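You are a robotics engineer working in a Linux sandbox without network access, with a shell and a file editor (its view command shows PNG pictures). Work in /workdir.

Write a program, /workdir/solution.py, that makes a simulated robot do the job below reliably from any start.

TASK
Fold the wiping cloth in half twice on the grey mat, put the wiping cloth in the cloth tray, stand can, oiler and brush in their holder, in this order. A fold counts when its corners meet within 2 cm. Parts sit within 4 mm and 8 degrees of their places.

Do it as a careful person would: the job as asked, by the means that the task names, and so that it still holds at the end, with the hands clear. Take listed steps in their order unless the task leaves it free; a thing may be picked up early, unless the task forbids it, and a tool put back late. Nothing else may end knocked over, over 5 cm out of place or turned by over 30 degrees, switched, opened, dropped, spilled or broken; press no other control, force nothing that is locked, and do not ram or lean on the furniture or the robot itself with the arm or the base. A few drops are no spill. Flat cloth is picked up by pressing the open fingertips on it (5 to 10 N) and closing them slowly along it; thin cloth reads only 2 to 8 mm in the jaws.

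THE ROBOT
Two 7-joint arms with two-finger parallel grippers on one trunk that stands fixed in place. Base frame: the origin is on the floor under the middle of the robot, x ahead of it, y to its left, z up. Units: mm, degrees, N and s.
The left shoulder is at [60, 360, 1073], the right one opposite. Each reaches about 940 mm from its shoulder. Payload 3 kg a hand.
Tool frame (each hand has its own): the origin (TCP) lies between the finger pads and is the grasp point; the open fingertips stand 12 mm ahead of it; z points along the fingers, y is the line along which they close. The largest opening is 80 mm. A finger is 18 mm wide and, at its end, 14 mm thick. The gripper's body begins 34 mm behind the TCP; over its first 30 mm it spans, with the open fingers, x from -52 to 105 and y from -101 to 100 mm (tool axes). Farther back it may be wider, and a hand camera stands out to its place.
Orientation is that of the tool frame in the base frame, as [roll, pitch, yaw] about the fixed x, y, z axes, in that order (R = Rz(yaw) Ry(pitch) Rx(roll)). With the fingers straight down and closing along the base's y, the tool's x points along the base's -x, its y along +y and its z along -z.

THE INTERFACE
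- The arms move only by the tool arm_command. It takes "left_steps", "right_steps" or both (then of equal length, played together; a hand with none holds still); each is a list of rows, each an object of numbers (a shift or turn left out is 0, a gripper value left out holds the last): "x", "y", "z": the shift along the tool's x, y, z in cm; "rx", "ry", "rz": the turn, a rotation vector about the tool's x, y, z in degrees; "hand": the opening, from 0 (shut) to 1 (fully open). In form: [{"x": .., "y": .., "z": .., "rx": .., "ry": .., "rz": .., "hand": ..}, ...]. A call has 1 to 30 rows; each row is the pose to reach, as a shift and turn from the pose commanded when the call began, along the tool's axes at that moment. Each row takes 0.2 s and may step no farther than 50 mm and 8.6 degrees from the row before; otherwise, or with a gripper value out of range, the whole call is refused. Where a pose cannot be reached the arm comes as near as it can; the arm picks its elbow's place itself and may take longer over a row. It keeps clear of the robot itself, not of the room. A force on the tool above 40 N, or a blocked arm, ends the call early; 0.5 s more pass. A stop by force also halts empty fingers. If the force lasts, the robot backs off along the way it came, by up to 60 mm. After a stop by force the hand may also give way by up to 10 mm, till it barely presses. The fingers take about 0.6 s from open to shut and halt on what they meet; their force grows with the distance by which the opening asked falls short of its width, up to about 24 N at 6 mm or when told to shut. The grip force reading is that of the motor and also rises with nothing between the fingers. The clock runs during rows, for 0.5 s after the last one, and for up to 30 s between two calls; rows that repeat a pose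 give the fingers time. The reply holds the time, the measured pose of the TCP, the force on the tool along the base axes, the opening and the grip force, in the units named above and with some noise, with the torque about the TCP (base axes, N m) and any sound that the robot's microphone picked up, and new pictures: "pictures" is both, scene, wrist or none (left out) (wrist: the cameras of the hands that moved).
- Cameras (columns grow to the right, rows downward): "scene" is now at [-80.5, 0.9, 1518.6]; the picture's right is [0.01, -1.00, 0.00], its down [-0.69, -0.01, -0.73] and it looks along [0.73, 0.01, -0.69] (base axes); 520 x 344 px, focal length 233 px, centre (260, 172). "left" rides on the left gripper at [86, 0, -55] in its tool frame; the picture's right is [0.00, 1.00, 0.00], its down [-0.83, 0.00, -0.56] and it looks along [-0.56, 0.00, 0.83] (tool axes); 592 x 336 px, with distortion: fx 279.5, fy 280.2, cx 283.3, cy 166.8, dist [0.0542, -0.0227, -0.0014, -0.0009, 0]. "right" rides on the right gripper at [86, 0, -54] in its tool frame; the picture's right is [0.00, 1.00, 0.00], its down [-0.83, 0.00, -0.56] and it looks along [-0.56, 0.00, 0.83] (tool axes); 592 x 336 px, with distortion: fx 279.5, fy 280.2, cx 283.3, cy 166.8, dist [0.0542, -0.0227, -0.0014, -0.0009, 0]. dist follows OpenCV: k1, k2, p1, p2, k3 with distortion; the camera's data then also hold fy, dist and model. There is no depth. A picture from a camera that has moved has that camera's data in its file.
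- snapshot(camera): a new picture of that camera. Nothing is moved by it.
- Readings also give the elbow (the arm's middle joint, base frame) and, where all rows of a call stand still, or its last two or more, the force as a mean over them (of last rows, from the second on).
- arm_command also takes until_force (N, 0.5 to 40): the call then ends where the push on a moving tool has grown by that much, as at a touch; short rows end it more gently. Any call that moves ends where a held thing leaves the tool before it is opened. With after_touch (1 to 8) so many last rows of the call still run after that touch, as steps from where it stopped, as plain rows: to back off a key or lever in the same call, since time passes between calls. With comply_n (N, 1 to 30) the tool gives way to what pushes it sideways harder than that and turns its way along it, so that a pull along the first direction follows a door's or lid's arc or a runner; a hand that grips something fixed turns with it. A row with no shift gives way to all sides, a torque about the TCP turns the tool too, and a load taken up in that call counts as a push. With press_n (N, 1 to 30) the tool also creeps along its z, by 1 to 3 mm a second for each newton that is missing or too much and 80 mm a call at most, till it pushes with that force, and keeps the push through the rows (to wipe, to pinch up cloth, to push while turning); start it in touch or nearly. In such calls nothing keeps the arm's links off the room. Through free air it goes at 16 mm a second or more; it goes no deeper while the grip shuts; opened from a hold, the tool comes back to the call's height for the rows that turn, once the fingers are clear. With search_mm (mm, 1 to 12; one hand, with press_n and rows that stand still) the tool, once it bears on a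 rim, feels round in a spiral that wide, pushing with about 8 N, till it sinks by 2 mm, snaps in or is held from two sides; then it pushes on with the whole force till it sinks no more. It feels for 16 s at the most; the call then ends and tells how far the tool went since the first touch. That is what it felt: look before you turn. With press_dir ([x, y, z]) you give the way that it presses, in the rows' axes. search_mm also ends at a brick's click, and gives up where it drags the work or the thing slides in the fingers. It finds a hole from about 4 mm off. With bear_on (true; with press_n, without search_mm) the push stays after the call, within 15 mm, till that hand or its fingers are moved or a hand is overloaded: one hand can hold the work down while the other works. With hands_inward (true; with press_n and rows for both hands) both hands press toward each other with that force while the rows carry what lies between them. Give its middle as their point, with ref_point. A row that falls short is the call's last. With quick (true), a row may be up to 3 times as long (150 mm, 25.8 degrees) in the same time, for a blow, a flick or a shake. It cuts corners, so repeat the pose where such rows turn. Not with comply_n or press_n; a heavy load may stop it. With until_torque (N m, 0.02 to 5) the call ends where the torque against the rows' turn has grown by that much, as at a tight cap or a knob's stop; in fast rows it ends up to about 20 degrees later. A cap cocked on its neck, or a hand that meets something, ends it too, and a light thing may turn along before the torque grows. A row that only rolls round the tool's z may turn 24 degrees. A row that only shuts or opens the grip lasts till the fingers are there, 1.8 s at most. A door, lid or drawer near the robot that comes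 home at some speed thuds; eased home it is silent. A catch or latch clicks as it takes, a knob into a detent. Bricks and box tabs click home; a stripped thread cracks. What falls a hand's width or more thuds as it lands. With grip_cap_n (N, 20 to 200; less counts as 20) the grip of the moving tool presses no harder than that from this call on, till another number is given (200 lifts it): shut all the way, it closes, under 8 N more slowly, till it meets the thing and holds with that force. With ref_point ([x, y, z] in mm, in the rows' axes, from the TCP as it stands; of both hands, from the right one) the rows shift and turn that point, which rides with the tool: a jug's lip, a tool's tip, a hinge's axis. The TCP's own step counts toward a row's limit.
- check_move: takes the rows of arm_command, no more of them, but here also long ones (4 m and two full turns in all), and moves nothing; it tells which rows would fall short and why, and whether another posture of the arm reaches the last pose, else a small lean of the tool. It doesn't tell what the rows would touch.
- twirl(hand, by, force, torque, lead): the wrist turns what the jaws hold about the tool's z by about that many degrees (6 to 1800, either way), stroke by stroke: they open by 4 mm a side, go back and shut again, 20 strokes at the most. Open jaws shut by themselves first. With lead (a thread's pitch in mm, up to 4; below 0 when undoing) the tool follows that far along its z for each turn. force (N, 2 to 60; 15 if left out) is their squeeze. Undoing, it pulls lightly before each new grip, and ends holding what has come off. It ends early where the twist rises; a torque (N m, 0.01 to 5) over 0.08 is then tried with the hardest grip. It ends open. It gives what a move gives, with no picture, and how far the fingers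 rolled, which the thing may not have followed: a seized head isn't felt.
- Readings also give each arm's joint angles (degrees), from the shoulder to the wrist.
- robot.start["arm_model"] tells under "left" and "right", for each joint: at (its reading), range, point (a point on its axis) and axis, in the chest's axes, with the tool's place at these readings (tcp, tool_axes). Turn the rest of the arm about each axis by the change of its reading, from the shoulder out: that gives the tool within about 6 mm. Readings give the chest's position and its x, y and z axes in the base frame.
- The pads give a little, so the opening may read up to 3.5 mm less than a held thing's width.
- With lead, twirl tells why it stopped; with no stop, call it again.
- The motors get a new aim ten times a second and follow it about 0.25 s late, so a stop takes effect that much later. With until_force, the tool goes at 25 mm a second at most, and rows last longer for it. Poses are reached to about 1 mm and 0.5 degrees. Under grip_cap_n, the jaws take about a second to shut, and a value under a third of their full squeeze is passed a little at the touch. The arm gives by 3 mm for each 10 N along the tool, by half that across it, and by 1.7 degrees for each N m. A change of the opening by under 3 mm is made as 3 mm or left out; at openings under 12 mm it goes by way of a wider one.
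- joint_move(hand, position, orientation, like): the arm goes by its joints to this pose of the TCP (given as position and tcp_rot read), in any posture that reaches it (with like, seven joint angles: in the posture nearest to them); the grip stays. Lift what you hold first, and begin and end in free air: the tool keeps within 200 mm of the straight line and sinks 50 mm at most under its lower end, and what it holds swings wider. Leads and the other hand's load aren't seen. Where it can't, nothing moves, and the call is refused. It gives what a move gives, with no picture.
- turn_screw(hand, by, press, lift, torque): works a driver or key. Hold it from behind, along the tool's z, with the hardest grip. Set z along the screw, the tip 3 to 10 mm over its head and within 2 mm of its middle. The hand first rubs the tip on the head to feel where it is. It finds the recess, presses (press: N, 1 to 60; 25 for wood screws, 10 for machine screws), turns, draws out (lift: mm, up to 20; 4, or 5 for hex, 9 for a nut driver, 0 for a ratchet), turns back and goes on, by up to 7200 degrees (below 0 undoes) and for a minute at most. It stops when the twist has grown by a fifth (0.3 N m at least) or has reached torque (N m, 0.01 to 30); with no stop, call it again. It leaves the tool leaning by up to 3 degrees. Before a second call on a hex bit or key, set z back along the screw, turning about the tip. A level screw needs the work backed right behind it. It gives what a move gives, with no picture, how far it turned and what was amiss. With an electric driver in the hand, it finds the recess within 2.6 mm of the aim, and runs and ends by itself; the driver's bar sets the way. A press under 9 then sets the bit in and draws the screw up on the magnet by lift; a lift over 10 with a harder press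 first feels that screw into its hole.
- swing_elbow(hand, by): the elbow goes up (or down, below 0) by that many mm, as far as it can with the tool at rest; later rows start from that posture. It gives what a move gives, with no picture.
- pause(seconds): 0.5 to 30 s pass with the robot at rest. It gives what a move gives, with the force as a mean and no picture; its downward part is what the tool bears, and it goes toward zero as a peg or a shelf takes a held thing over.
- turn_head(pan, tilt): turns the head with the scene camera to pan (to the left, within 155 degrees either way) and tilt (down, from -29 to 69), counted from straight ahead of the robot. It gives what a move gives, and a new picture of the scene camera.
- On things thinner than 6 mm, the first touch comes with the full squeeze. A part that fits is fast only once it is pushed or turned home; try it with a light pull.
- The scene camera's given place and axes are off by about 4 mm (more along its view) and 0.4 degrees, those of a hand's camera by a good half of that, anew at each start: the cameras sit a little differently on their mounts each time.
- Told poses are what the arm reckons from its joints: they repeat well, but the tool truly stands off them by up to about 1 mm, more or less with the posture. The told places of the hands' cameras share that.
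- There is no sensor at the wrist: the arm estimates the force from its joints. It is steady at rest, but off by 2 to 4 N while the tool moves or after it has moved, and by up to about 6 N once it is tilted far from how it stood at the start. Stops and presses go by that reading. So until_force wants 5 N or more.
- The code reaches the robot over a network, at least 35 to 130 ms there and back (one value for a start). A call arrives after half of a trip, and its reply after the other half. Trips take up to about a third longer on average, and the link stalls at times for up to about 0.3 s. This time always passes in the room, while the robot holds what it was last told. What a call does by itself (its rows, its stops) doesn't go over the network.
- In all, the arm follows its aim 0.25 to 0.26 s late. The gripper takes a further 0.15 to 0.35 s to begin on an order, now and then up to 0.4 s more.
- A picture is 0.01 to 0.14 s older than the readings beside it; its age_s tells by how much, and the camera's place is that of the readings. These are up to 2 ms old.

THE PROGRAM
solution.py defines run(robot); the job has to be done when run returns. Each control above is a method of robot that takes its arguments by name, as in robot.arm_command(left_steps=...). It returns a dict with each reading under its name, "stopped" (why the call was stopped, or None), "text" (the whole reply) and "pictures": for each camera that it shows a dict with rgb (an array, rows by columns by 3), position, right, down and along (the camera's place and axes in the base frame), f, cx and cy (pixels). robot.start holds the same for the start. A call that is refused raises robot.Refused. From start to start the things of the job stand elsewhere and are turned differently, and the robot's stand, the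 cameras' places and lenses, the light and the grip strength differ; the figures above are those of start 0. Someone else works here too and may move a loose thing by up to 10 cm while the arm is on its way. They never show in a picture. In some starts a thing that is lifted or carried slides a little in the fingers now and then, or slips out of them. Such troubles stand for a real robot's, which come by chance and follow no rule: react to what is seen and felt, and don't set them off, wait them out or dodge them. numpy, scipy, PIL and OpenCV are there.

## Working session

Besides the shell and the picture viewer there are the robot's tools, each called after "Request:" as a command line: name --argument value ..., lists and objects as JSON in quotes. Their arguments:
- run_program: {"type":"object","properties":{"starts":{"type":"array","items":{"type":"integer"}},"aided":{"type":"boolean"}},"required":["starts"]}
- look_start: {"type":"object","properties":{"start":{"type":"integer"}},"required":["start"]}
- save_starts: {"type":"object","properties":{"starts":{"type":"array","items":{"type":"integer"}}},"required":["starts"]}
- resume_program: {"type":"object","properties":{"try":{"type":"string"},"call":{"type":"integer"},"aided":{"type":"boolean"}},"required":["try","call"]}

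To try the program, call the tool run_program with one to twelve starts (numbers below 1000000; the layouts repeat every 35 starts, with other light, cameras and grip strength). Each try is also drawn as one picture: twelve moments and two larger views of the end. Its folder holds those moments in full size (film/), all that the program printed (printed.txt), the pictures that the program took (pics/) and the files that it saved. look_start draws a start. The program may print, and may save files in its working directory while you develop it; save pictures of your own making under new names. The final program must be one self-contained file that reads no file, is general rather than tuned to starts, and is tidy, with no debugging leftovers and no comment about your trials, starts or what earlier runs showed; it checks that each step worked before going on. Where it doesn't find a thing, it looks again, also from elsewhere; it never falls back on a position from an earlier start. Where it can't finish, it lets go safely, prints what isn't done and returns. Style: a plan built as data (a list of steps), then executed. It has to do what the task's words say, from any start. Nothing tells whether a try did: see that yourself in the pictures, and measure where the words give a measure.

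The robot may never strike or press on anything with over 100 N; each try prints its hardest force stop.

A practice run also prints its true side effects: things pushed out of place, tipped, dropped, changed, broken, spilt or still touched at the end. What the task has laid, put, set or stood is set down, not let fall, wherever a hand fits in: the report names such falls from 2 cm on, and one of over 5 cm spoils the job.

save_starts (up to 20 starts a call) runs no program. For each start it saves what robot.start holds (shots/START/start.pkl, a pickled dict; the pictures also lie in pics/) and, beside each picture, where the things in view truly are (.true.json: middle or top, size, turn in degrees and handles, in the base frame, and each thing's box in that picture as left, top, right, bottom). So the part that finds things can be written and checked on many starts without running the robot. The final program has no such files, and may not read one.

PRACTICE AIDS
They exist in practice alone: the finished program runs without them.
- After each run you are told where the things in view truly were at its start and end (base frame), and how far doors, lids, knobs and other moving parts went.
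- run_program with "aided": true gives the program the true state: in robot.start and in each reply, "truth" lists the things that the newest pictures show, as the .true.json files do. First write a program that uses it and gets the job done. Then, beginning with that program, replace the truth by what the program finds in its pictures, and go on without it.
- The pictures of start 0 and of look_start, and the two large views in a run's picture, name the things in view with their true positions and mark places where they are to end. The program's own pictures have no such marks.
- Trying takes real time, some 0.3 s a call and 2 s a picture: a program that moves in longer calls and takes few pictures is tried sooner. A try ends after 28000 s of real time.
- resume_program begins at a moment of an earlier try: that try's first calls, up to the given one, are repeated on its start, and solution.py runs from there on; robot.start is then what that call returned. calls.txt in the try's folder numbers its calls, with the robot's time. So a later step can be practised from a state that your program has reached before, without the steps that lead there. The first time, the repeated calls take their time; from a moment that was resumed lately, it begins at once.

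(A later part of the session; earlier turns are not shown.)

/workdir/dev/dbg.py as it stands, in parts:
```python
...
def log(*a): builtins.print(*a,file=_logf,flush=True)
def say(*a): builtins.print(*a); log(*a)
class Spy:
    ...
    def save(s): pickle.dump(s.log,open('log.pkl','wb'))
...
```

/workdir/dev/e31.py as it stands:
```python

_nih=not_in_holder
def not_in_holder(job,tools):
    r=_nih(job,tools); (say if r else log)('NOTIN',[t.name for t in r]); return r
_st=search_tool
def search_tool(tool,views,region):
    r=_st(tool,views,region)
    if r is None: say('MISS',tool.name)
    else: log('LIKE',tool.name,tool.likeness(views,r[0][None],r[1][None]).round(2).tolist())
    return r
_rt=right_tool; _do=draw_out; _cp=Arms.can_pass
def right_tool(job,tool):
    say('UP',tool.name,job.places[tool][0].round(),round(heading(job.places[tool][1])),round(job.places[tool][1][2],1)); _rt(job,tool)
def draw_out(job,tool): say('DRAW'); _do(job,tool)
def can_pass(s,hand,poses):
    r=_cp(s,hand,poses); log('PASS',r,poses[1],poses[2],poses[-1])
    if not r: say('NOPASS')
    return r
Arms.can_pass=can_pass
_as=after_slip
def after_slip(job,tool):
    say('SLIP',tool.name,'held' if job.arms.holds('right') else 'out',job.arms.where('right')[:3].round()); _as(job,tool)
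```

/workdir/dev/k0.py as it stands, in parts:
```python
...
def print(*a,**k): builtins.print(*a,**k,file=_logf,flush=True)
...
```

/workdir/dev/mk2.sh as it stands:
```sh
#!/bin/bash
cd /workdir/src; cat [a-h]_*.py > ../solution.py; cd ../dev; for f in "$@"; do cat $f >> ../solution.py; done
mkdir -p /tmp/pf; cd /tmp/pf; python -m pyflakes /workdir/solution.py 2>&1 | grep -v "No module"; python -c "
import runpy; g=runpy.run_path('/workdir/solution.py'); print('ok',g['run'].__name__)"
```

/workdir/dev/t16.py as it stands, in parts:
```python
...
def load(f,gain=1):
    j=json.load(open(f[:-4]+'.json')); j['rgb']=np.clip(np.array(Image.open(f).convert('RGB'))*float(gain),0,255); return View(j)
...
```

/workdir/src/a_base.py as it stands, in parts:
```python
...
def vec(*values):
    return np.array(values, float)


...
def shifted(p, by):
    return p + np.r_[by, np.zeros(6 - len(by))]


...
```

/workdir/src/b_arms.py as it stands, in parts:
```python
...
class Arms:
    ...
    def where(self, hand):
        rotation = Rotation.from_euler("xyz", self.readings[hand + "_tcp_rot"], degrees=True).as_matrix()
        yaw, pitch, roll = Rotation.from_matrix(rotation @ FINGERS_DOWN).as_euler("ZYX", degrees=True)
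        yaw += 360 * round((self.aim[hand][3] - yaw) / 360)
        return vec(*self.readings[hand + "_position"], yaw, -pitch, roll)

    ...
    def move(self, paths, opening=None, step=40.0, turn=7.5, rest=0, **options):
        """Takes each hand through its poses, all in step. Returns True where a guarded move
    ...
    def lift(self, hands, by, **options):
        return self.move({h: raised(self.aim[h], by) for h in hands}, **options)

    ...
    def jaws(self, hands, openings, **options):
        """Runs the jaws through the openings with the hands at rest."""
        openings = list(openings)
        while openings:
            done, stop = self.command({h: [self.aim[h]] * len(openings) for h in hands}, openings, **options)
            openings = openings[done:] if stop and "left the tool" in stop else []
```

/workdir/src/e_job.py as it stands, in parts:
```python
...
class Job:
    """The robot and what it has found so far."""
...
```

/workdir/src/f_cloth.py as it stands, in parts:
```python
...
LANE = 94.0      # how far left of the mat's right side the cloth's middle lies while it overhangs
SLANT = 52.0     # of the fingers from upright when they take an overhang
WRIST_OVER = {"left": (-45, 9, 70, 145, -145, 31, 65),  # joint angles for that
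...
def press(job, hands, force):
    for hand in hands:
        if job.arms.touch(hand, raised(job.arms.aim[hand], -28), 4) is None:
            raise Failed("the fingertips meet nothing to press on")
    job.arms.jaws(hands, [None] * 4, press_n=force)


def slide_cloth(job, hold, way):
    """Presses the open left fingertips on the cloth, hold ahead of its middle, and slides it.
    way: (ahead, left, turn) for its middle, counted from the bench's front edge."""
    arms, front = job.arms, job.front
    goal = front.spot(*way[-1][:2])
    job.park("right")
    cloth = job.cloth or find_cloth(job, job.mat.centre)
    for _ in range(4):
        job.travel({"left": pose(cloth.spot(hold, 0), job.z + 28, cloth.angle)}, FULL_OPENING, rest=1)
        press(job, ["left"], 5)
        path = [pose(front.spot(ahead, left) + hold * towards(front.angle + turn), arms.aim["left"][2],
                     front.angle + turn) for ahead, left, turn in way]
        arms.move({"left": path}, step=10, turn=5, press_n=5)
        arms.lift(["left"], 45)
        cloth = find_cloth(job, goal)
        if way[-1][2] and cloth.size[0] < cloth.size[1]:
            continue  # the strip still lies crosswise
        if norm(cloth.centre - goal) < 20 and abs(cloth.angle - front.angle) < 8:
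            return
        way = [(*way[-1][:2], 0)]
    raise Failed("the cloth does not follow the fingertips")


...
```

```bash
cd /workdir/runs; f(){ sed 's/stopped in row.*/STOP/; s/  */ /g; s/ e=[0-9-]*//g; s/ o=.* g=[0-9.]*//' | cut -c1-170; }; grep -v "taken\|   fit\|travel\|picture\|slide_cloth>lift" 062_start115/log.txt | sed -n '/STEP square/,/STEP fold the cloth in half$/p;/STEP put/,$p' | grep -v "^ " | f | head -42; echo; grep "CLOTH\|OVER\|STEP" 062_start3/log.txt | sed -n '/STEP turn/,$p' | f | head -9
```

```text
STEP square the cloth to the mat
CLOTH [601.5 328. 631.7 34.6 923.8 81.7 898.9 343. ] [296.3 278.7] 5.9 TRUE [604 327 741 633 33 741 926 79 741 899 343 741]
[41] press>touch t=96.8 | l [667.4 186.7 753.6 5.8 -0.2 0. ] F[0.5, 1.5, 4.6] STOP
[42] press>touch t=97.9 | l [667.6 186.6 753.7 5.8 -0.2 0. ] F[-0.3, 0.8, 5.4] STOP
[43] press>press>jaws t=99.3 | l [667.6 186.6 753.7 5.8 -0.2 0. ] F[-0.4, 0.7, 5.4] 
[44] slide_cloth t=101.1 | l [615.7 160.2 753.9 0.2 0.2 -0.1] F[2.3, 0.4, 5.3] 
CLOTH [571. 313.3 588.2 17. 882.6 44.6 864.1 331.4] [294.6 292.1] 4.0 TRUE [571 312 741 589 15 741 882 40 741 864 331 741]
[49] press>touch t=110.8 | l [629.5 168.4 753.9 4. -0.2 -0.3] F[-0.5, 0.5, 5.1] STOP
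[50] press>touch t=111.9 | l [630. 168.8 753.8 4. -0. -0.1] F[-0.1, 2.0, 4.7] STOP
[51] press>press>jaws t=113.3 | l [630. 168.7 753.8 4. -0. -0.1] F[0.0, 2.1, 4.7] 
[52] slide_cloth t=114.4 | l [616.6 159.9 753.8 0.3 0.1 -0. ] F[3.4, 0.6, 5.5] 
CLOTH [561.8 307.6 579.4 12.2 873.6 37.7 856.2 326.8] [295.2 292.8] 3.9 TRUE [562 306 741 580 10 741 873 34 741 856 326 741]
STEP fold the cloth in half
STEP put the cloth in the tray
[107] put_in_tray>park>swing t=241.1 
[108] put_in_tray>scene t=242.2 
TRAY Patch(centre=array([ 816.9, -134.5]), angle=np.float64(0.016830014597922556), size=(220.0, 220.0))
OVER -130.9 146.9 [827 0 744 828 0 743 828 5 741 823 3 746]
[111] take_near_end>slide_cloth>park>swing t=250.4 
[113] press>touch t=257.2 | l [740.6 77. 756.8 -1.3 -0.1 0. ] F[0.2, -0.2, 4.7] STOP
[114] press>touch t=258.3 | l [740.5 77.1 756.7 -1.3 -0.1 -0.1] F[0.3, 0.1, 4.0] STOP
[115] press>press>jaws t=259.7 | l [739.9 77.3 756.5 -1.3 -0. -0.1] F[-0.3, -0.5, 6.5] 
[116] take_near_end>slide_cloth t=263.6 | l [585.3 80.3 756.9 -0.6 0.3 0. ] F[2.1, -0.3, 4.3] 
CLOTH [539.6 159.4 522.5 9.2 672. -2.8 686.1 145. ] [148.6 149.8] -5.5 TRUE [672 -4 744 673 -4 743 673 1 741 668 -1 746]
OVER 17.9 146.9 [672 -4 744 673 -4 743 673 1 741 668 -1 746]
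[121] press>touch t=273.1 | l [590. 78.3 756.7 -5.5 -0. -0.3] F[1.0, -0.3, 7.5] STOP
[122] press>touch t=274.2 | l [590.2 78.3 756.6 -5.4 -0. -0.3] F[0.9, 1.5, 6.5] STOP
[123] press>press>jaws t=275.6 | l [590.1 78.7 757.2 -5.4 -0. -0.2] F[0.8, 0.9, 4.7] 
[124] take_near_end>slide_cloth t=276.6 | l [586.1 78.2 757.7 -0.1 -0.1 0.3] F[1.0, -1.2, 4.0] 
CLOTH [538.6 158.3 523. 7.6 672.2 -3.5 685.2 144.6] [148.4 150.1] -5.1 TRUE [672 -5 744 674 -5 743 674 0 741 668 -2 746]
OVER 18.2 146.9 [672 -5 744 674 -5 743 674 0 741 668 -2 746]
[129] press>touch t=286.4 | l [589.8 77.4 756.8 -5.2 -0.1 -0.3] F[0.8, 3.4, 5.6] STOP
[130] press>touch t=287.6 | l [590. 77.3 756.6 -5.2 -0.1 -0.3] F[0.3, 0.6, 5.7] STOP
[131] press>press>jaws t=289.0 | l [589.9 77.8 756.8 -5.2 -0.1 -0.3] F[0.2, -1.0, 5.0] 
[132] take_near_end>slide_cloth t=290.0 | l [586.1 79.5 757.3 0.1 -0.1 0. ] F[0.9, -2.6, 6.7] 
CLOTH [535.5 157.7 524.7 6.8 674. 0.5 683.1 148.4] [148.6 149.8] -3.4 TRUE [674 -2 744 676 -2 743 676 4 741 670 1 746]
OVER 18.4 146.9 [674 -2 744 676 -2 743 676 4 741 670 1 746]
[137] press>touch t=299.6 | l [590.9 78.3 757.1 -3.3 -0.1 -0. ] F[1.0, 0.6, 5.7] STOP
[138] press>touch t=300.8 | l [590.8 78.5 756.8 -3.3 0.1 -0.2] F[-1.8, -0.2, 6.6] STOP
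[139] press>press>jaws t=302.2 | l [590.5 79.3 757.1 -3.3 0.1 -0.2] F[-2.0, -0.8, 4.5] 
[140] take_near_end>slide_cloth t=303.0 | l [585.7 78.5 757.2 -0.1 0.1 0.3] F[2.3, 0.9, 5.5] 
CLOTH [534.2 157.2 523.5 5.8 673.4 0.1 681.5 148.5] [148.7 150.2] -3.2 TRUE [673 -1 744 674 -1 743 674 4 741 668 1 746]

STEP turn the cloth for the second fold
CLOTH [595.3 225.4 516.3 114.6 681.6 -62.6 800.8 24.5] [264.8 140.1] -45.4 TRUE [517 122 696 693 -52 741 690 -49 741 529 128 690]
CLOTH [539.6 154.8 529.5 5.1 754.2 -24.8 834.1 97.5] [263.2 143.2] -12.6 TRUE [531 3 742 744 -24 742 738 -15 741 529 10 738]
CLOTH [536.5 147.2 556.1 -0.4 795.5 -1.9 832.9 140.3] [268. 145.2] -1.8 TRUE [560 -4 743 795 -7 743 795 -5 741 556 1 741]
STEP fold the cloth in half again
OVER 23.1 287.3 [560 -4 743 795 -7 743 795 -5 741 556 1 741]
HOVER [536.4 149.9 555.7 -1.7 796.1 -0.6 832.3 138.6] 0.72 moved [-0. 2.7 -0.4 -1.3 0.5 1.3 -0.6 -1.7] TRUE [560 -4 743 795 -7 743 795 -5 741 556 1 741]
CLOTH [533.8 147.7 554.8 -0.9 797.1 -0.6 830.7 142. ] [269.7 145.7] -1.2 TRUE [558 -4 743 796 -6 743 796 -4 741 554 1 741]
OVER 23.4 287.3 [558 -4 743 796 -6 743 796 -4 741 554 1 741]
```

```bash
cd /workdir; python - <<'EOF'
def sub(p,a,b):
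    s=open('src/'+p).read(); assert s.count(a)==1,(p,a); open('src/'+p,'w').write(s.replace(a,b))
sub('f_cloth.py','press(job, ["left"], 5)','press(job, ["left"], SLIDING_FORCE)')
sub('f_cloth.py','step=10, turn=5, press_n=5)','step=10, turn=5, press_n=SLIDING_FORCE)')
sub('f_cloth.py','SLANT = 52.0 ','SLIDING_FORCE = 8.0  # N\nSLANT = 52.0 ')
EOF
cd dev; echo "UPTO=9" > e37.py; ./mk2.sh dbg.py e31.py e37.py; cat > slides.py <<'EOF'
import sys,glob,re,numpy as np
for d in sorted(sum((glob.glob(f'/workdir/runs/{a}*') for a in sys.argv[1:]),[])):
    t=open(d+'/log.txt').read(); out=[]
    for name,body in re.findall(r'STEP ([^\n]*)\n(.*?)(?=STEP|\Z)',t,re.S):
        n=len(re.findall(r'\] (?:\S*>)?slide_cloth t=',body))
        if n:
            m=re.search(r'slide_cloth t=.*?CLOTH \[([^\]]*)\] \[([^\]]*)\] (\S+)',body,re.S)
            c=np.array(m.group(1).split(),float).reshape(4,2).mean(0)
            out.append(f"{name[:4]} n={n} ({c[0]:.0f},{c[1]:.0f},{m.group(3)})")
    print(d.split('/')[-1],*out,open(d+'/printed.txt').read().strip().split('\n')[-1].split('[')[0],sep=' | ')
EOF
python slides.py 056 062_start115
```

```text
ok run
056_start75 | squa n=1 (713,166,2.5) | turn n=1 (680,78,-0.4) | put  n=1 (602,77,-0.6) | fold 4 fold 5 put  10 
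056_start78 | squa n=1 (712,166,2.2) | turn n=1 (678,79,-0.7) | put  n=1 (601,79,-1.1) | fold 6 fold 7 put  10 
056_start79 | squa n=1 (711,168,2.5) | turn n=1 (684,79,-0.7) | fold n=1 (679,78,-0.5) | put  n=1 (600,79,0.0) | fold 5 fold 15 put  7 
056_start85 | squa n=1 (713,166,2.0) | turn n=1 (678,83,-0.1) | put  n=1 (599,81,-0.6) | fold 4 fold 7 put  10 
056_start87 | squa n=1 (712,166,2.5) | turn n=1 (679,78,-0.0) | put  n=1 (602,78,-0.3) | fold 4 fold 6 put  9 
056_start88 | squa n=1 (711,167,2.3) | turn n=1 (681,81,-0.1) | put  n=1 (601,80,-0.1) | fold 4 fold 5 put  10 
056_start89 | squa n=1 (712,165,2.1) | turn n=1 (678,78,-0.9) | put  n=1 (600,80,-0.4) | fold 4 fold 5 put  9 
056_start90 | squa n=1 (714,167,2.1) | turn n=1 (680,79,-0.8) | put  n=1 (601,79,-0.9) | fold 4 fold 7 put  10 
056_start91 | squa n=1 (714,165,2.3) | turn n=1 (679,79,-0.7) | put  n=1 (601,78,0.1) | fold 4 fold 8 put  10 
056_start92 | squa n=1 (714,166,1.7) | turn n=1 (680,80,-0.4) | put  n=1 (600,79,-0.8) | fold 5 fold 5 put  10 
056_start93 | squa n=1 (712,164,1.9) | turn n=1 (680,78,-0.6) | put  n=1 (600,79,-0.7) | fold 5 fold 7 put  11 
056_start94 | squa n=1 (712,164,1.7) | turn n=1 (679,77,-0.9) | put  n=1 (600,78,-0.8) | fold 4 fold 9 put  10 
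062_start115 | squa n=2 (726,177,4.0) | turn n=2 (685,92,-9.0) | put  n=5 (605,78,-5.5) | fold 5 fold 7 
```

Request:
run_program --starts '[115,79,87,90]' --aided true

```text
start 115: the program ran to its end; ended at 296 s after 119 calls; force stops 0; side effects: none; picture: runs/063_start115/film.png
truly, at the start (base frame, mm): wiping cloth middle [765.0, 195.0, 742.0], its own corners [[604.0, 327.0, 741.0], [633.0, 33.0, 741.0], [926.0, 79.0, 741.0], [899.0, 343.0, 741.0]], 95% lying open; grey mat top [760.0, 200.0, 740.0], turned -90.0 degrees; cloth tray top [818.0, -135.0, 744.0], turned -90.0 degrees; cleaner can middle [596.0, -272.0, 802.0], turned -82.0 degrees; oiler middle [614.0, -340.0, 792.0], turned -60.0 degrees; dusting brush middle [753.0, -283.0, 799.0], turned -121.0 degrees; cloth tray middle [818.0, -135.0, 755.0], turned -90.0 degrees
truly, at the end (base frame, mm): wiping cloth middle [817.0, -138.0, 748.0], its own corners [[745.0, -205.0, 747.0], [741.0, -208.0, 749.0], [742.0, -205.0, 750.0], [749.0, -204.0, 745.0]], 27% lying open; grey mat top [760.0, 200.0, 740.0], turned -90.0 degrees; cloth tray top [818.0, -135.0, 744.0], turned -90.0 degrees; cleaner can middle [596.0, -272.0, 802.0], turned -82.0 degrees; oiler middle [614.0, -340.0, 792.0], turned -60.0 degrees; dusting brush middle [753.0, -283.0, 799.0], turned -121.0 degrees
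fold 6 fold 7 put  10 [550.1 -15.2]

start 79: the program ran to its end; ended at 305 s after 131 calls; force stops 0; side effects: none; picture: runs/063_start79/film.png
truly, at the start (base frame, mm): wiping cloth middle [765.0, 195.0, 742.0], its own corners [[604.0, 327.0, 741.0], [633.0, 33.0, 741.0], [926.0, 79.0, 741.0], [899.0, 343.0, 741.0]], 95% lying open; grey mat top [760.0, 200.0, 740.0], turned -90.0 degrees; cloth tray top [818.0, -135.0, 744.0], turned -90.0 degrees; cleaner can middle [641.0, -308.0, 802.0], turned -69.0 degrees; oiler middle [719.0, -327.0, 792.0], turned -75.0 degrees; dusting brush middle [799.0, -278.0, 799.0], turned -113.0 degrees; cloth tray middle [818.0, -135.0, 755.0], turned -90.0 degrees
truly, at the end (base frame, mm): wiping cloth middle [864.0, -146.0, 779.0], its own corners [[899.0, -181.0, 746.0], [898.0, -183.0, 747.0], [889.0, -190.0, 745.0], [903.0, -178.0, 745.0]], 17% lying open; grey mat top [760.0, 200.0, 740.0], turned -90.0 degrees; cloth tray top [818.0, -135.0, 744.0], turned -90.0 degrees; cleaner can middle [641.0, -308.0, 802.0], turned -69.0 degrees; oiler middle [719.0, -327.0, 792.0], turned -75.0 degrees; dusting brush middle [799.0, -278.0, 799.0], turned -113.0 degrees
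ERROR put the cloth in the tray Failed('the cloth is not wholly in the tray')
fold 6 fold 12 [550.7 -15.2]

start 87: the program ran to its end; ended at 294 s after 119 calls; force stops 0; side effects: none; picture: runs/063_start87/film.png
truly, at the start (base frame, mm): wiping cloth middle [765.0, 195.0, 742.0], its own corners [[604.0, 327.0, 741.0], [633.0, 33.0, 741.0], [926.0, 79.0, 741.0], [899.0, 343.0, 741.0]], 95% lying open; grey mat top [760.0, 200.0, 740.0], turned -90.0 degrees; cloth tray top [818.0, -135.0, 744.0], turned -90.0 degrees; cleaner can middle [631.0, -284.0, 802.0], turned -88.0 degrees; oiler middle [721.0, -332.0, 792.0], turned -67.0 degrees; dusting brush middle [805.0, -322.0, 799.0], turned -83.0 degrees; cloth tray middle [818.0, -135.0, 755.0], turned -90.0 degrees
truly, at the end (base frame, mm): wiping cloth middle [820.0, -134.0, 748.0], its own corners [[746.0, -200.0, 747.0], [743.0, -204.0, 749.0], [745.0, -201.0, 751.0], [752.0, -201.0, 745.0]], 25% lying open; grey mat top [760.0, 200.0, 740.0], turned -90.0 degrees; cloth tray top [818.0, -135.0, 744.0], turned -90.0 degrees; cleaner can middle [631.0, -284.0, 802.0], turned -88.0 degrees; oiler middle [721.0, -332.0, 792.0], turned -67.0 degrees; dusting brush middle [805.0, -322.0, 799.0], turned -83.0 degrees
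fold 5 fold 7 put  10 [550.5 -16.2]

start 90: the program ran to its end; ended at 288 s after 119 calls; force stops 0; side effects: none; picture: runs/063_start90/film.png
truly, at the start (base frame, mm): wiping cloth middle [765.0, 195.0, 742.0], its own corners [[604.0, 327.0, 741.0], [633.0, 33.0, 741.0], [926.0, 79.0, 741.0], [899.0, 343.0, 741.0]], 95% lying open; grey mat top [760.0, 200.0, 740.0], turned -90.0 degrees; cloth tray top [818.0, -135.0, 744.0], turned -90.0 degrees; cleaner can middle [659.0, -352.0, 802.0], turned -115.0 degrees; oiler middle [675.0, -275.0, 792.0], turned -113.0 degrees; dusting brush middle [819.0, -292.0, 799.0], turned -78.0 degrees; cloth tray middle [818.0, -135.0, 755.0], turned -90.0 degrees
truly, at the end (base frame, mm): wiping cloth middle [820.0, -134.0, 748.0], its own corners [[749.0, -201.0, 747.0], [743.0, -204.0, 749.0], [745.0, -201.0, 750.0], [752.0, -200.0, 745.0]], 25% lying open; grey mat top [760.0, 200.0, 740.0], turned -90.0 degrees; cloth tray top [818.0, -135.0, 744.0], turned -90.0 degrees; cleaner can middle [659.0, -352.0, 802.0], turned -115.0 degrees; oiler middle [675.0, -275.0, 792.0], turned -113.0 degrees; dusting brush middle [819.0, -292.0, 799.0], turned -78.0 degrees
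fold 5 fold 5 put  11 [549.9 -14.9]
```

```bash
cd /workdir/runs; python ../dev/slides.py 063; f(){ sed 's/stopped in row[^:]*:\(.\{25\}\).*/STOP\1/; s/  */ /g; s/ e=[0-9-]*//g' | cut -c1-190; }; grep -v "taken\|   fit\|travel\|picture\|slide_cloth>lift\|press>" 063_start79/log.txt | sed -n '/STEP put/,/Traceback/p' | f | head -32; python - <<'EOF'
from PIL import Image, ImageDraw
import glob
fs=sorted(glob.glob('063_start79/pics/*.png'))[-6:]
W,H=480,272; C=3
im=Image.new('RGB',(W*C,H*((len(fs)+C-1)//C)))
for i,f in enumerate(fs):
    t=Image.open(f)
    if 'scene' in f: t=t.crop((190,100,366,200))
    t=t.resize((W,H),Image.LANCZOS); ImageDraw.Draw(t).text((3,3),f.split('/')[-1],fill='yellow'); im.paste(t,(i%C*W,i//C*H))
im.save('/tmp/v6.png')
EOF
```

```text
063_start115 | squa n=1 (712,165,2.1) | turn n=1 (680,81,-0.5) | put  n=1 (600,80,-1.2) | fold 6 fold 7 put  10 
063_start79 | squa n=1 (712,166,2.1) | turn n=1 (683,79,-0.0) | fold n=1 (679,79,0.0) | put  n=1 (601,80,-1.1) | fold 6 fold 12 
063_start87 | squa n=1 (713,164,2.0) | turn n=1 (680,79,-0.7) | put  n=1 (601,78,0.1) | fold 5 fold 7 put  10 
063_start90 | squa n=1 (712,166,1.9) | turn n=1 (680,78,-0.8) | put  n=1 (600,79,-0.4) | fold 5 fold 5 put  11 
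STEP put the cloth in the tray
[99] put_in_tray>park>swing t=222.7 
[100] put_in_tray>scene t=223.8 
 share 1.0
TRAY Patch(centre=array([ 816.8, -133.9]), angle=np.float64(0.26931310818450976), size=(220.0, 220.0))
OVER -135.7 146.7 [831 3 744 823 2 743 820 5 741 830 7 745]
[103] take_near_end>slide_cloth>park>swing t=232.0 
[108] take_near_end>slide_cloth t=244.8 | l [587.5 79. 756. 0. 0.2 -0.3] F[4.1, 1.3, 8.1] o=79.4 g=0.0 
CLOTH [529.7 154.7 523.4 6.9 674. 4.2 676. 154. ] [148.4 148.8] -1.1 TRUE [671 4 744 663 3 743 660 6 741 670 7 745]
OVER 22.4 146.7 [671 4 744 663 3 743 660 6 741 670 7 745]
[112] put_in_tray>take_near_end>park>swing t=252.0 
[113] take_near_end>g>shut_on_overhang>swing t=255.1 
HOVER [524.7 154. 520.9 7. 672.5 4.2 675.6 153.1] 1.0 moved [-5. -0.7 -2.4 0.1 -1.5 0. -0.4 -0.8] TRUE [671 4 744 663 3 743 660 6 741 670 7 745]
[115] g>shut_on_overhang t=258.1 | r [501.3 81.2 745.8 90. -0. -52. ] F[0.2, -1.0, 0.9] o=56.0 g=0.0 
[116] g>shut_on_overhang t=261.4 | r [554.7 80.8 767.8 90. 0.1 -51.9] F[0.3, 0.0, -0.1] o=56.0 g=0.0 
[117] take_near_end>g>shut_on_overhang t=264.8 | r [539.4 81. 753.6 90. 0.2 -52.3] F[2.2, 0.4, 4.3] o=5.0 g=24.5 
shut_on_overhang True [(79.4, 0.0), (5.0, 24.5)]
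[118] put_in_tray>carry t=270.0 | r [601.3 81.2 938.5 90.2 0.1 0.1] F[0.1, 0.0, 1.1] o=4.4 g=22.8 
[119] put_in_tray>follow_tray>scene t=271.0 
[120] put_in_tray>carry t=276.5 | r [ 577.6 -134.1 892.7 90.2 0.1 0.1] F[0.2, 0.4, -0.3] o=4.4 g=22.6 
[121] put_in_tray>carry t=282.2 | r [ 850. -132.2 773.4 90.5 -0.2 -19.1] F[-1.4, -0.6, -1.2] o=4.6 g=22.6 
[122] put_in_tray>let_go>jaws t=283.8 | r [ 850. -132.4 773.5 90.4 -0.2 -19.2] F[-0.6, -0.8, -0.6] o=16.6 g=0.1 
[123] put_in_tray>let_go t=286.5 | r [ 862.2 -133.4 823.5 90.5 -0.2 -19.1] F[-0.2, -0.3, -1.2] o=15.6 g=0.1 
[125] put_in_tray>park>swing t=295.7 
CLOTH [ 841.3 -66.6 795.2 -229.4 912.6 -178.5 944.8 -72.3] [112.7 140. ] -3.9 TRUE [ 899 -181 746 898 -183 747 889 -190 745 903 -178 745]
Traceback (most recent call last):
```

View /tmp/v6.png

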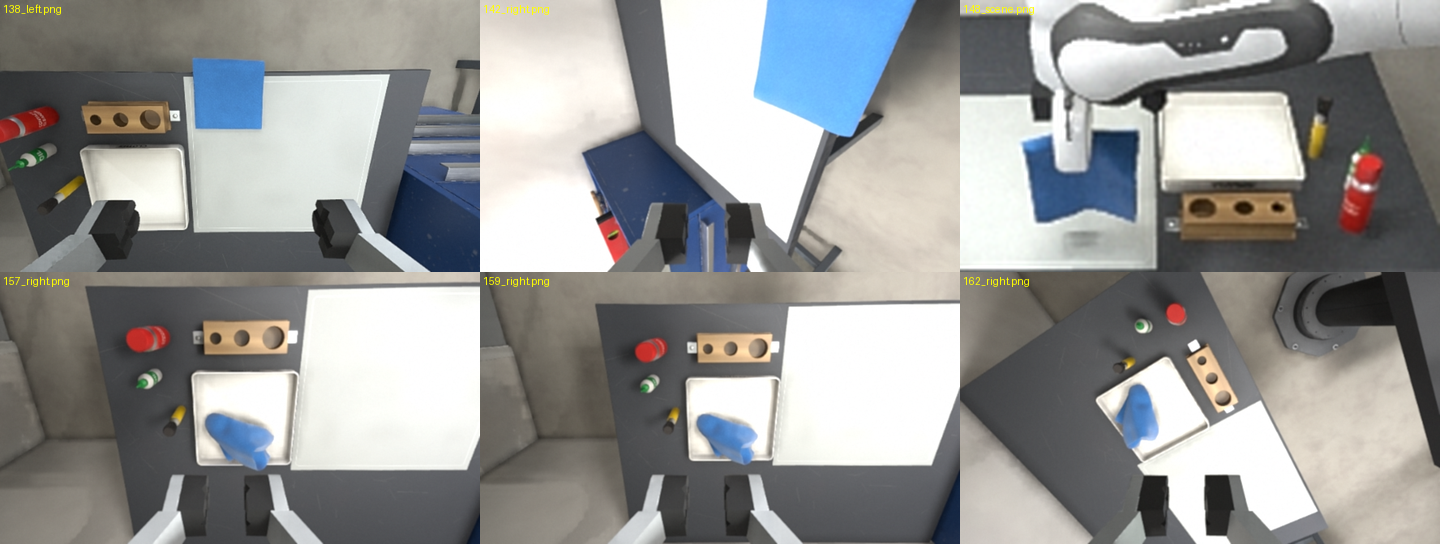

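```bash
cd /workdir/dev; sed -n 119,126p ../runs/063_start79/calls.txt; cat > e38.py <<'EOF'

def run(robot):
    robot=Spy(robot); job=Job(robot); a=job.arms; job.mounts
    def shot():
        robot.snapshot(camera='right'); robot.snapshot(camera='scene'); t=robot.things['wiping cloth']; say(a.where('right')[:3],t['centre'],t['top_z'],vec(*t['own_corners'][0]))
    shot(); a.jaws(['right'],[16]*3); shot()
    p=a.aim['right'].copy()
    a.move({'right':shifted(p,vec(8,0,6))},step=8); shot()
    a.move({'right':shifted(p,vec(12,0,50))},step=8); shot()
    a.lift(['right'],80); shot(); robot.save()
EOF
./mk2.sh dbg.py e38.py
```

```text
119 271.0 s turn_head
120 276.5 s arm_command
121 282.2 s arm_command
122 283.8 s arm_command
123 286.5 s arm_command
124 290.9 s arm_command
125 295.7 s joint_move
126 299.1 s arm_command
ok run
```

Request:
resume_program --try "063_start79" --call 121 --aided true

```text
start 79: the program ran to its end; ended at 289 s after 14 calls; force stops 0; side effects: none; picture: runs/064_start79/film.png
truly, at the start (base frame, mm): wiping cloth middle [765.0, 195.0, 742.0], its own corners [[604.0, 327.0, 741.0], [633.0, 33.0, 741.0], [926.0, 79.0, 741.0], [899.0, 343.0, 741.0]], 95% lying open; grey mat top [760.0, 200.0, 740.0], turned -90.0 degrees; cloth tray top [818.0, -135.0, 744.0], turned -90.0 degrees; cleaner can middle [641.0, -308.0, 802.0], turned -69.0 degrees; oiler middle [719.0, -327.0, 792.0], turned -75.0 degrees; dusting brush middle [799.0, -278.0, 799.0], turned -113.0 degrees; cloth tray middle [818.0, -135.0, 755.0], turned -90.0 degrees
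truly, at the end (base frame, mm): wiping cloth middle [873.0, -130.0, 753.0], its own corners [[862.0, -200.0, 747.0], [865.0, -201.0, 749.0], [873.0, -203.0, 750.0], [869.0, -198.0, 745.0]], 19% lying open; grey mat top [760.0, 200.0, 740.0], turned -90.0 degrees; cloth tray top [818.0, -135.0, 744.0], turned -90.0 degrees; cleaner can middle [641.0, -308.0, 802.0], turned -69.0 degrees; oiler middle [719.0, -327.0, 792.0], turned -75.0 degrees; dusting brush middle [799.0, -278.0, 799.0], turned -113.0 degrees; cloth tray middle [818.0, -135.0, 755.0], turned -90.0 degrees
[ 850.  -132.3  773.3] [814.0, -137.0, 753.0] 791.0 [ 751. -208.  747.]
[ 850.1 -132.6  773.5] [815.0, -137.0, 752.0] 787.0 [ 751. -208.  747.]
[ 858.  -133.5  780. ] [817.0, -137.0, 753.0] 788.0 [ 751. -208.  747.]
[ 862.1 -132.8  823.4] [827.0, -135.0, 771.0] 827.0 [ 766. -208.  747.]
[ 862.2 -133.3  903.7] [874.0, -130.0, 753.0] 768.0 [ 862. -200.  747.]
```

```bash
cd /workdir/runs; python - <<'EOF'
from PIL import Image, ImageDraw
import pickle
L=pickle.load(open('064_start79/log.pkl','rb'))
ps=[r['pictures']['right']['rgb'] for n,r in L[1:] if 'right' in r['pictures']]
W,H=592,336
im=Image.new('RGB',(W*2,H*2))
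for i,p in enumerate(ps[:4]): im.paste(Image.fromarray(p),(i%2*W,i//2*H))
im.save('/tmp/v7.png')
EOF
```

```text
(no output)
```

View /tmp/v7.png

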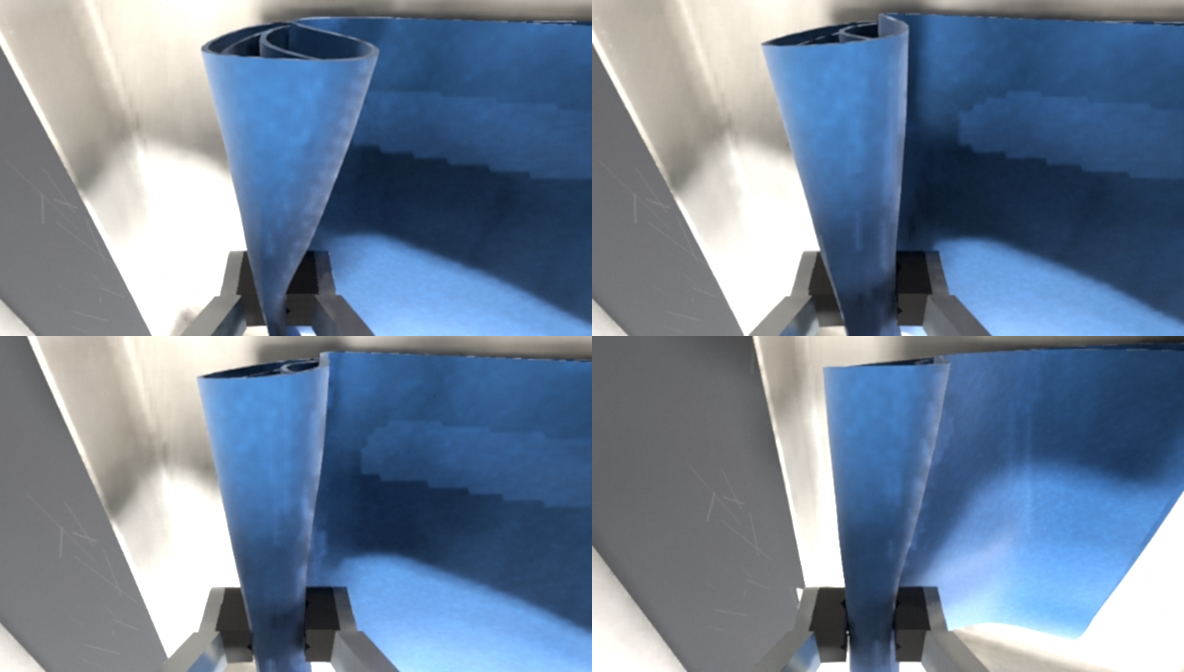

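```bash
cd /workdir/dev; cat > e38.py <<'EOF'

def run(robot):
    robot=Spy(robot); job=Job(robot); a=job.arms
    def shot():
        robot.snapshot(camera='right'); t=robot.things['wiping cloth']; say(a.where('right')[:3],t['centre'],t['top_z'],vec(*t['own_corners'][0]))
    a.jaws(['right'],[16]*3)
    p=a.aim['right'].copy()
    a.move({'right':shifted(p,vec(10,0,6))},30,step=4,rest=2); shot()
    a.move({'right':shifted(p,vec(16,0,56))},step=8); shot()
    a.lift(['right'],80); shot(); robot.save()
EOF
./mk2.sh dbg.py e38.py
```

```text
ok run
```

Request:
resume_program --try "063_start79" --call 121 --aided true

```text
start 79: the program ran to its end; ended at 289 s after 7 calls; force stops 0; side effects: none; picture: runs/065_start79/film.png
truly, at the start (base frame, mm): wiping cloth middle [765.0, 195.0, 742.0], its own corners [[604.0, 327.0, 741.0], [633.0, 33.0, 741.0], [926.0, 79.0, 741.0], [899.0, 343.0, 741.0]], 95% lying open; grey mat top [760.0, 200.0, 740.0], turned -90.0 degrees; cloth tray top [818.0, -135.0, 744.0], turned -90.0 degrees; cleaner can middle [641.0, -308.0, 802.0], turned -69.0 degrees; oiler middle [719.0, -327.0, 792.0], turned -75.0 degrees; dusting brush middle [799.0, -278.0, 799.0], turned -113.0 degrees; cloth tray middle [818.0, -135.0, 755.0], turned -90.0 degrees
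truly, at the end (base frame, mm): wiping cloth middle [822.0, -136.0, 748.0], its own corners [[751.0, -208.0, 747.0], [752.0, -209.0, 749.0], [754.0, -207.0, 750.0], [755.0, -207.0, 745.0]], 26% lying open; grey mat top [760.0, 200.0, 740.0], turned -90.0 degrees; cloth tray top [818.0, -135.0, 744.0], turned -90.0 degrees; cleaner can middle [641.0, -308.0, 802.0], turned -69.0 degrees; oiler middle [719.0, -327.0, 792.0], turned -75.0 degrees; dusting brush middle [799.0, -278.0, 799.0], turned -113.0 degrees; cloth tray middle [818.0, -135.0, 755.0], turned -90.0 degrees
[ 859.8 -133.1  779.6] [819.0, -137.0, 751.0] 782.0 [ 751. -208.  747.]
[ 866.2 -132.7  829.9] [822.0, -136.0, 748.0] 763.0 [ 751. -208.  747.]
[ 866.5 -133.9  909.8] [822.0, -136.0, 748.0] 763.0 [ 751. -208.  747.]
```

```bash
cd /workdir; ls; ls src dev; cat dev/mk2.sh; wc -l src/*.py
```

```text
dev
pics
runs
shots
solution.py
src
start0
survey.py
dev:
cam.py
clean_059.py
col.py
dbg.py
e1.py
e10.py
e11.py
e12.py
e13.py
e14.py
e15.py
e16.py
e17.py
e18.py
e19.py
e2.py
e20.py
e21.py
e22.py
e23.py
e24.py
e25.py
e26.py
e27.py
e28.py
e3.py
e30.py
e31.py
e32.py
e33.py
e34.py
e35.py
e36.py
e37.py
e38.py
e4.py
e5.py
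e6.py
e7.py
e8.py
e9.py
f2.py
film.py
film2.py
grid.py
ids.py
k0.py
k1.py
k2.py
last.py
lib.py
lib0.py
lib1.py
m1.py
m2.py
m3.py
mk.sh
mk2.sh
mock.py
mont.py
reach.py
res.py
slides.py
src_bak_040
src_bak_050
src_bak_059
summ.py
t1.py
t10.py
t10a.py
t11.py
t12.py
t13.py
t14.py
t15.py
t16.py
t17.py
t18.py
t19.py
t2.py
t3.py
t4.py
t5.py
t6.py
t7.py
t8.py
t9.py
tail.py
top.py

src:
a_base.py
b_arms.py
c_vision.py
d_tools.py
e_job.py
f_cloth.py
g_stand.py
h_plan.py
#!/bin/bash
cd /workdir/src; cat [a-h]_*.py > ../solution.py; cd ../dev; for f in "$@"; do cat $f >> ../solution.py; done
mkdir -p /tmp/pf; cd /tmp/pf; python -m pyflakes /workdir/solution.py 2>&1 | grep -v "No module"; python -c "
import runpy; g=runpy.run_path('/workdir/solution.py'); print('ok',g['run'].__name__)"
   80 src/a_base.py
  141 src/b_arms.py
  162 src/c_vision.py
  144 src/d_tools.py
  228 src/e_job.py
  273 src/f_cloth.py
  404 src/g_stand.py
   50 src/h_plan.py
 1482 total
```

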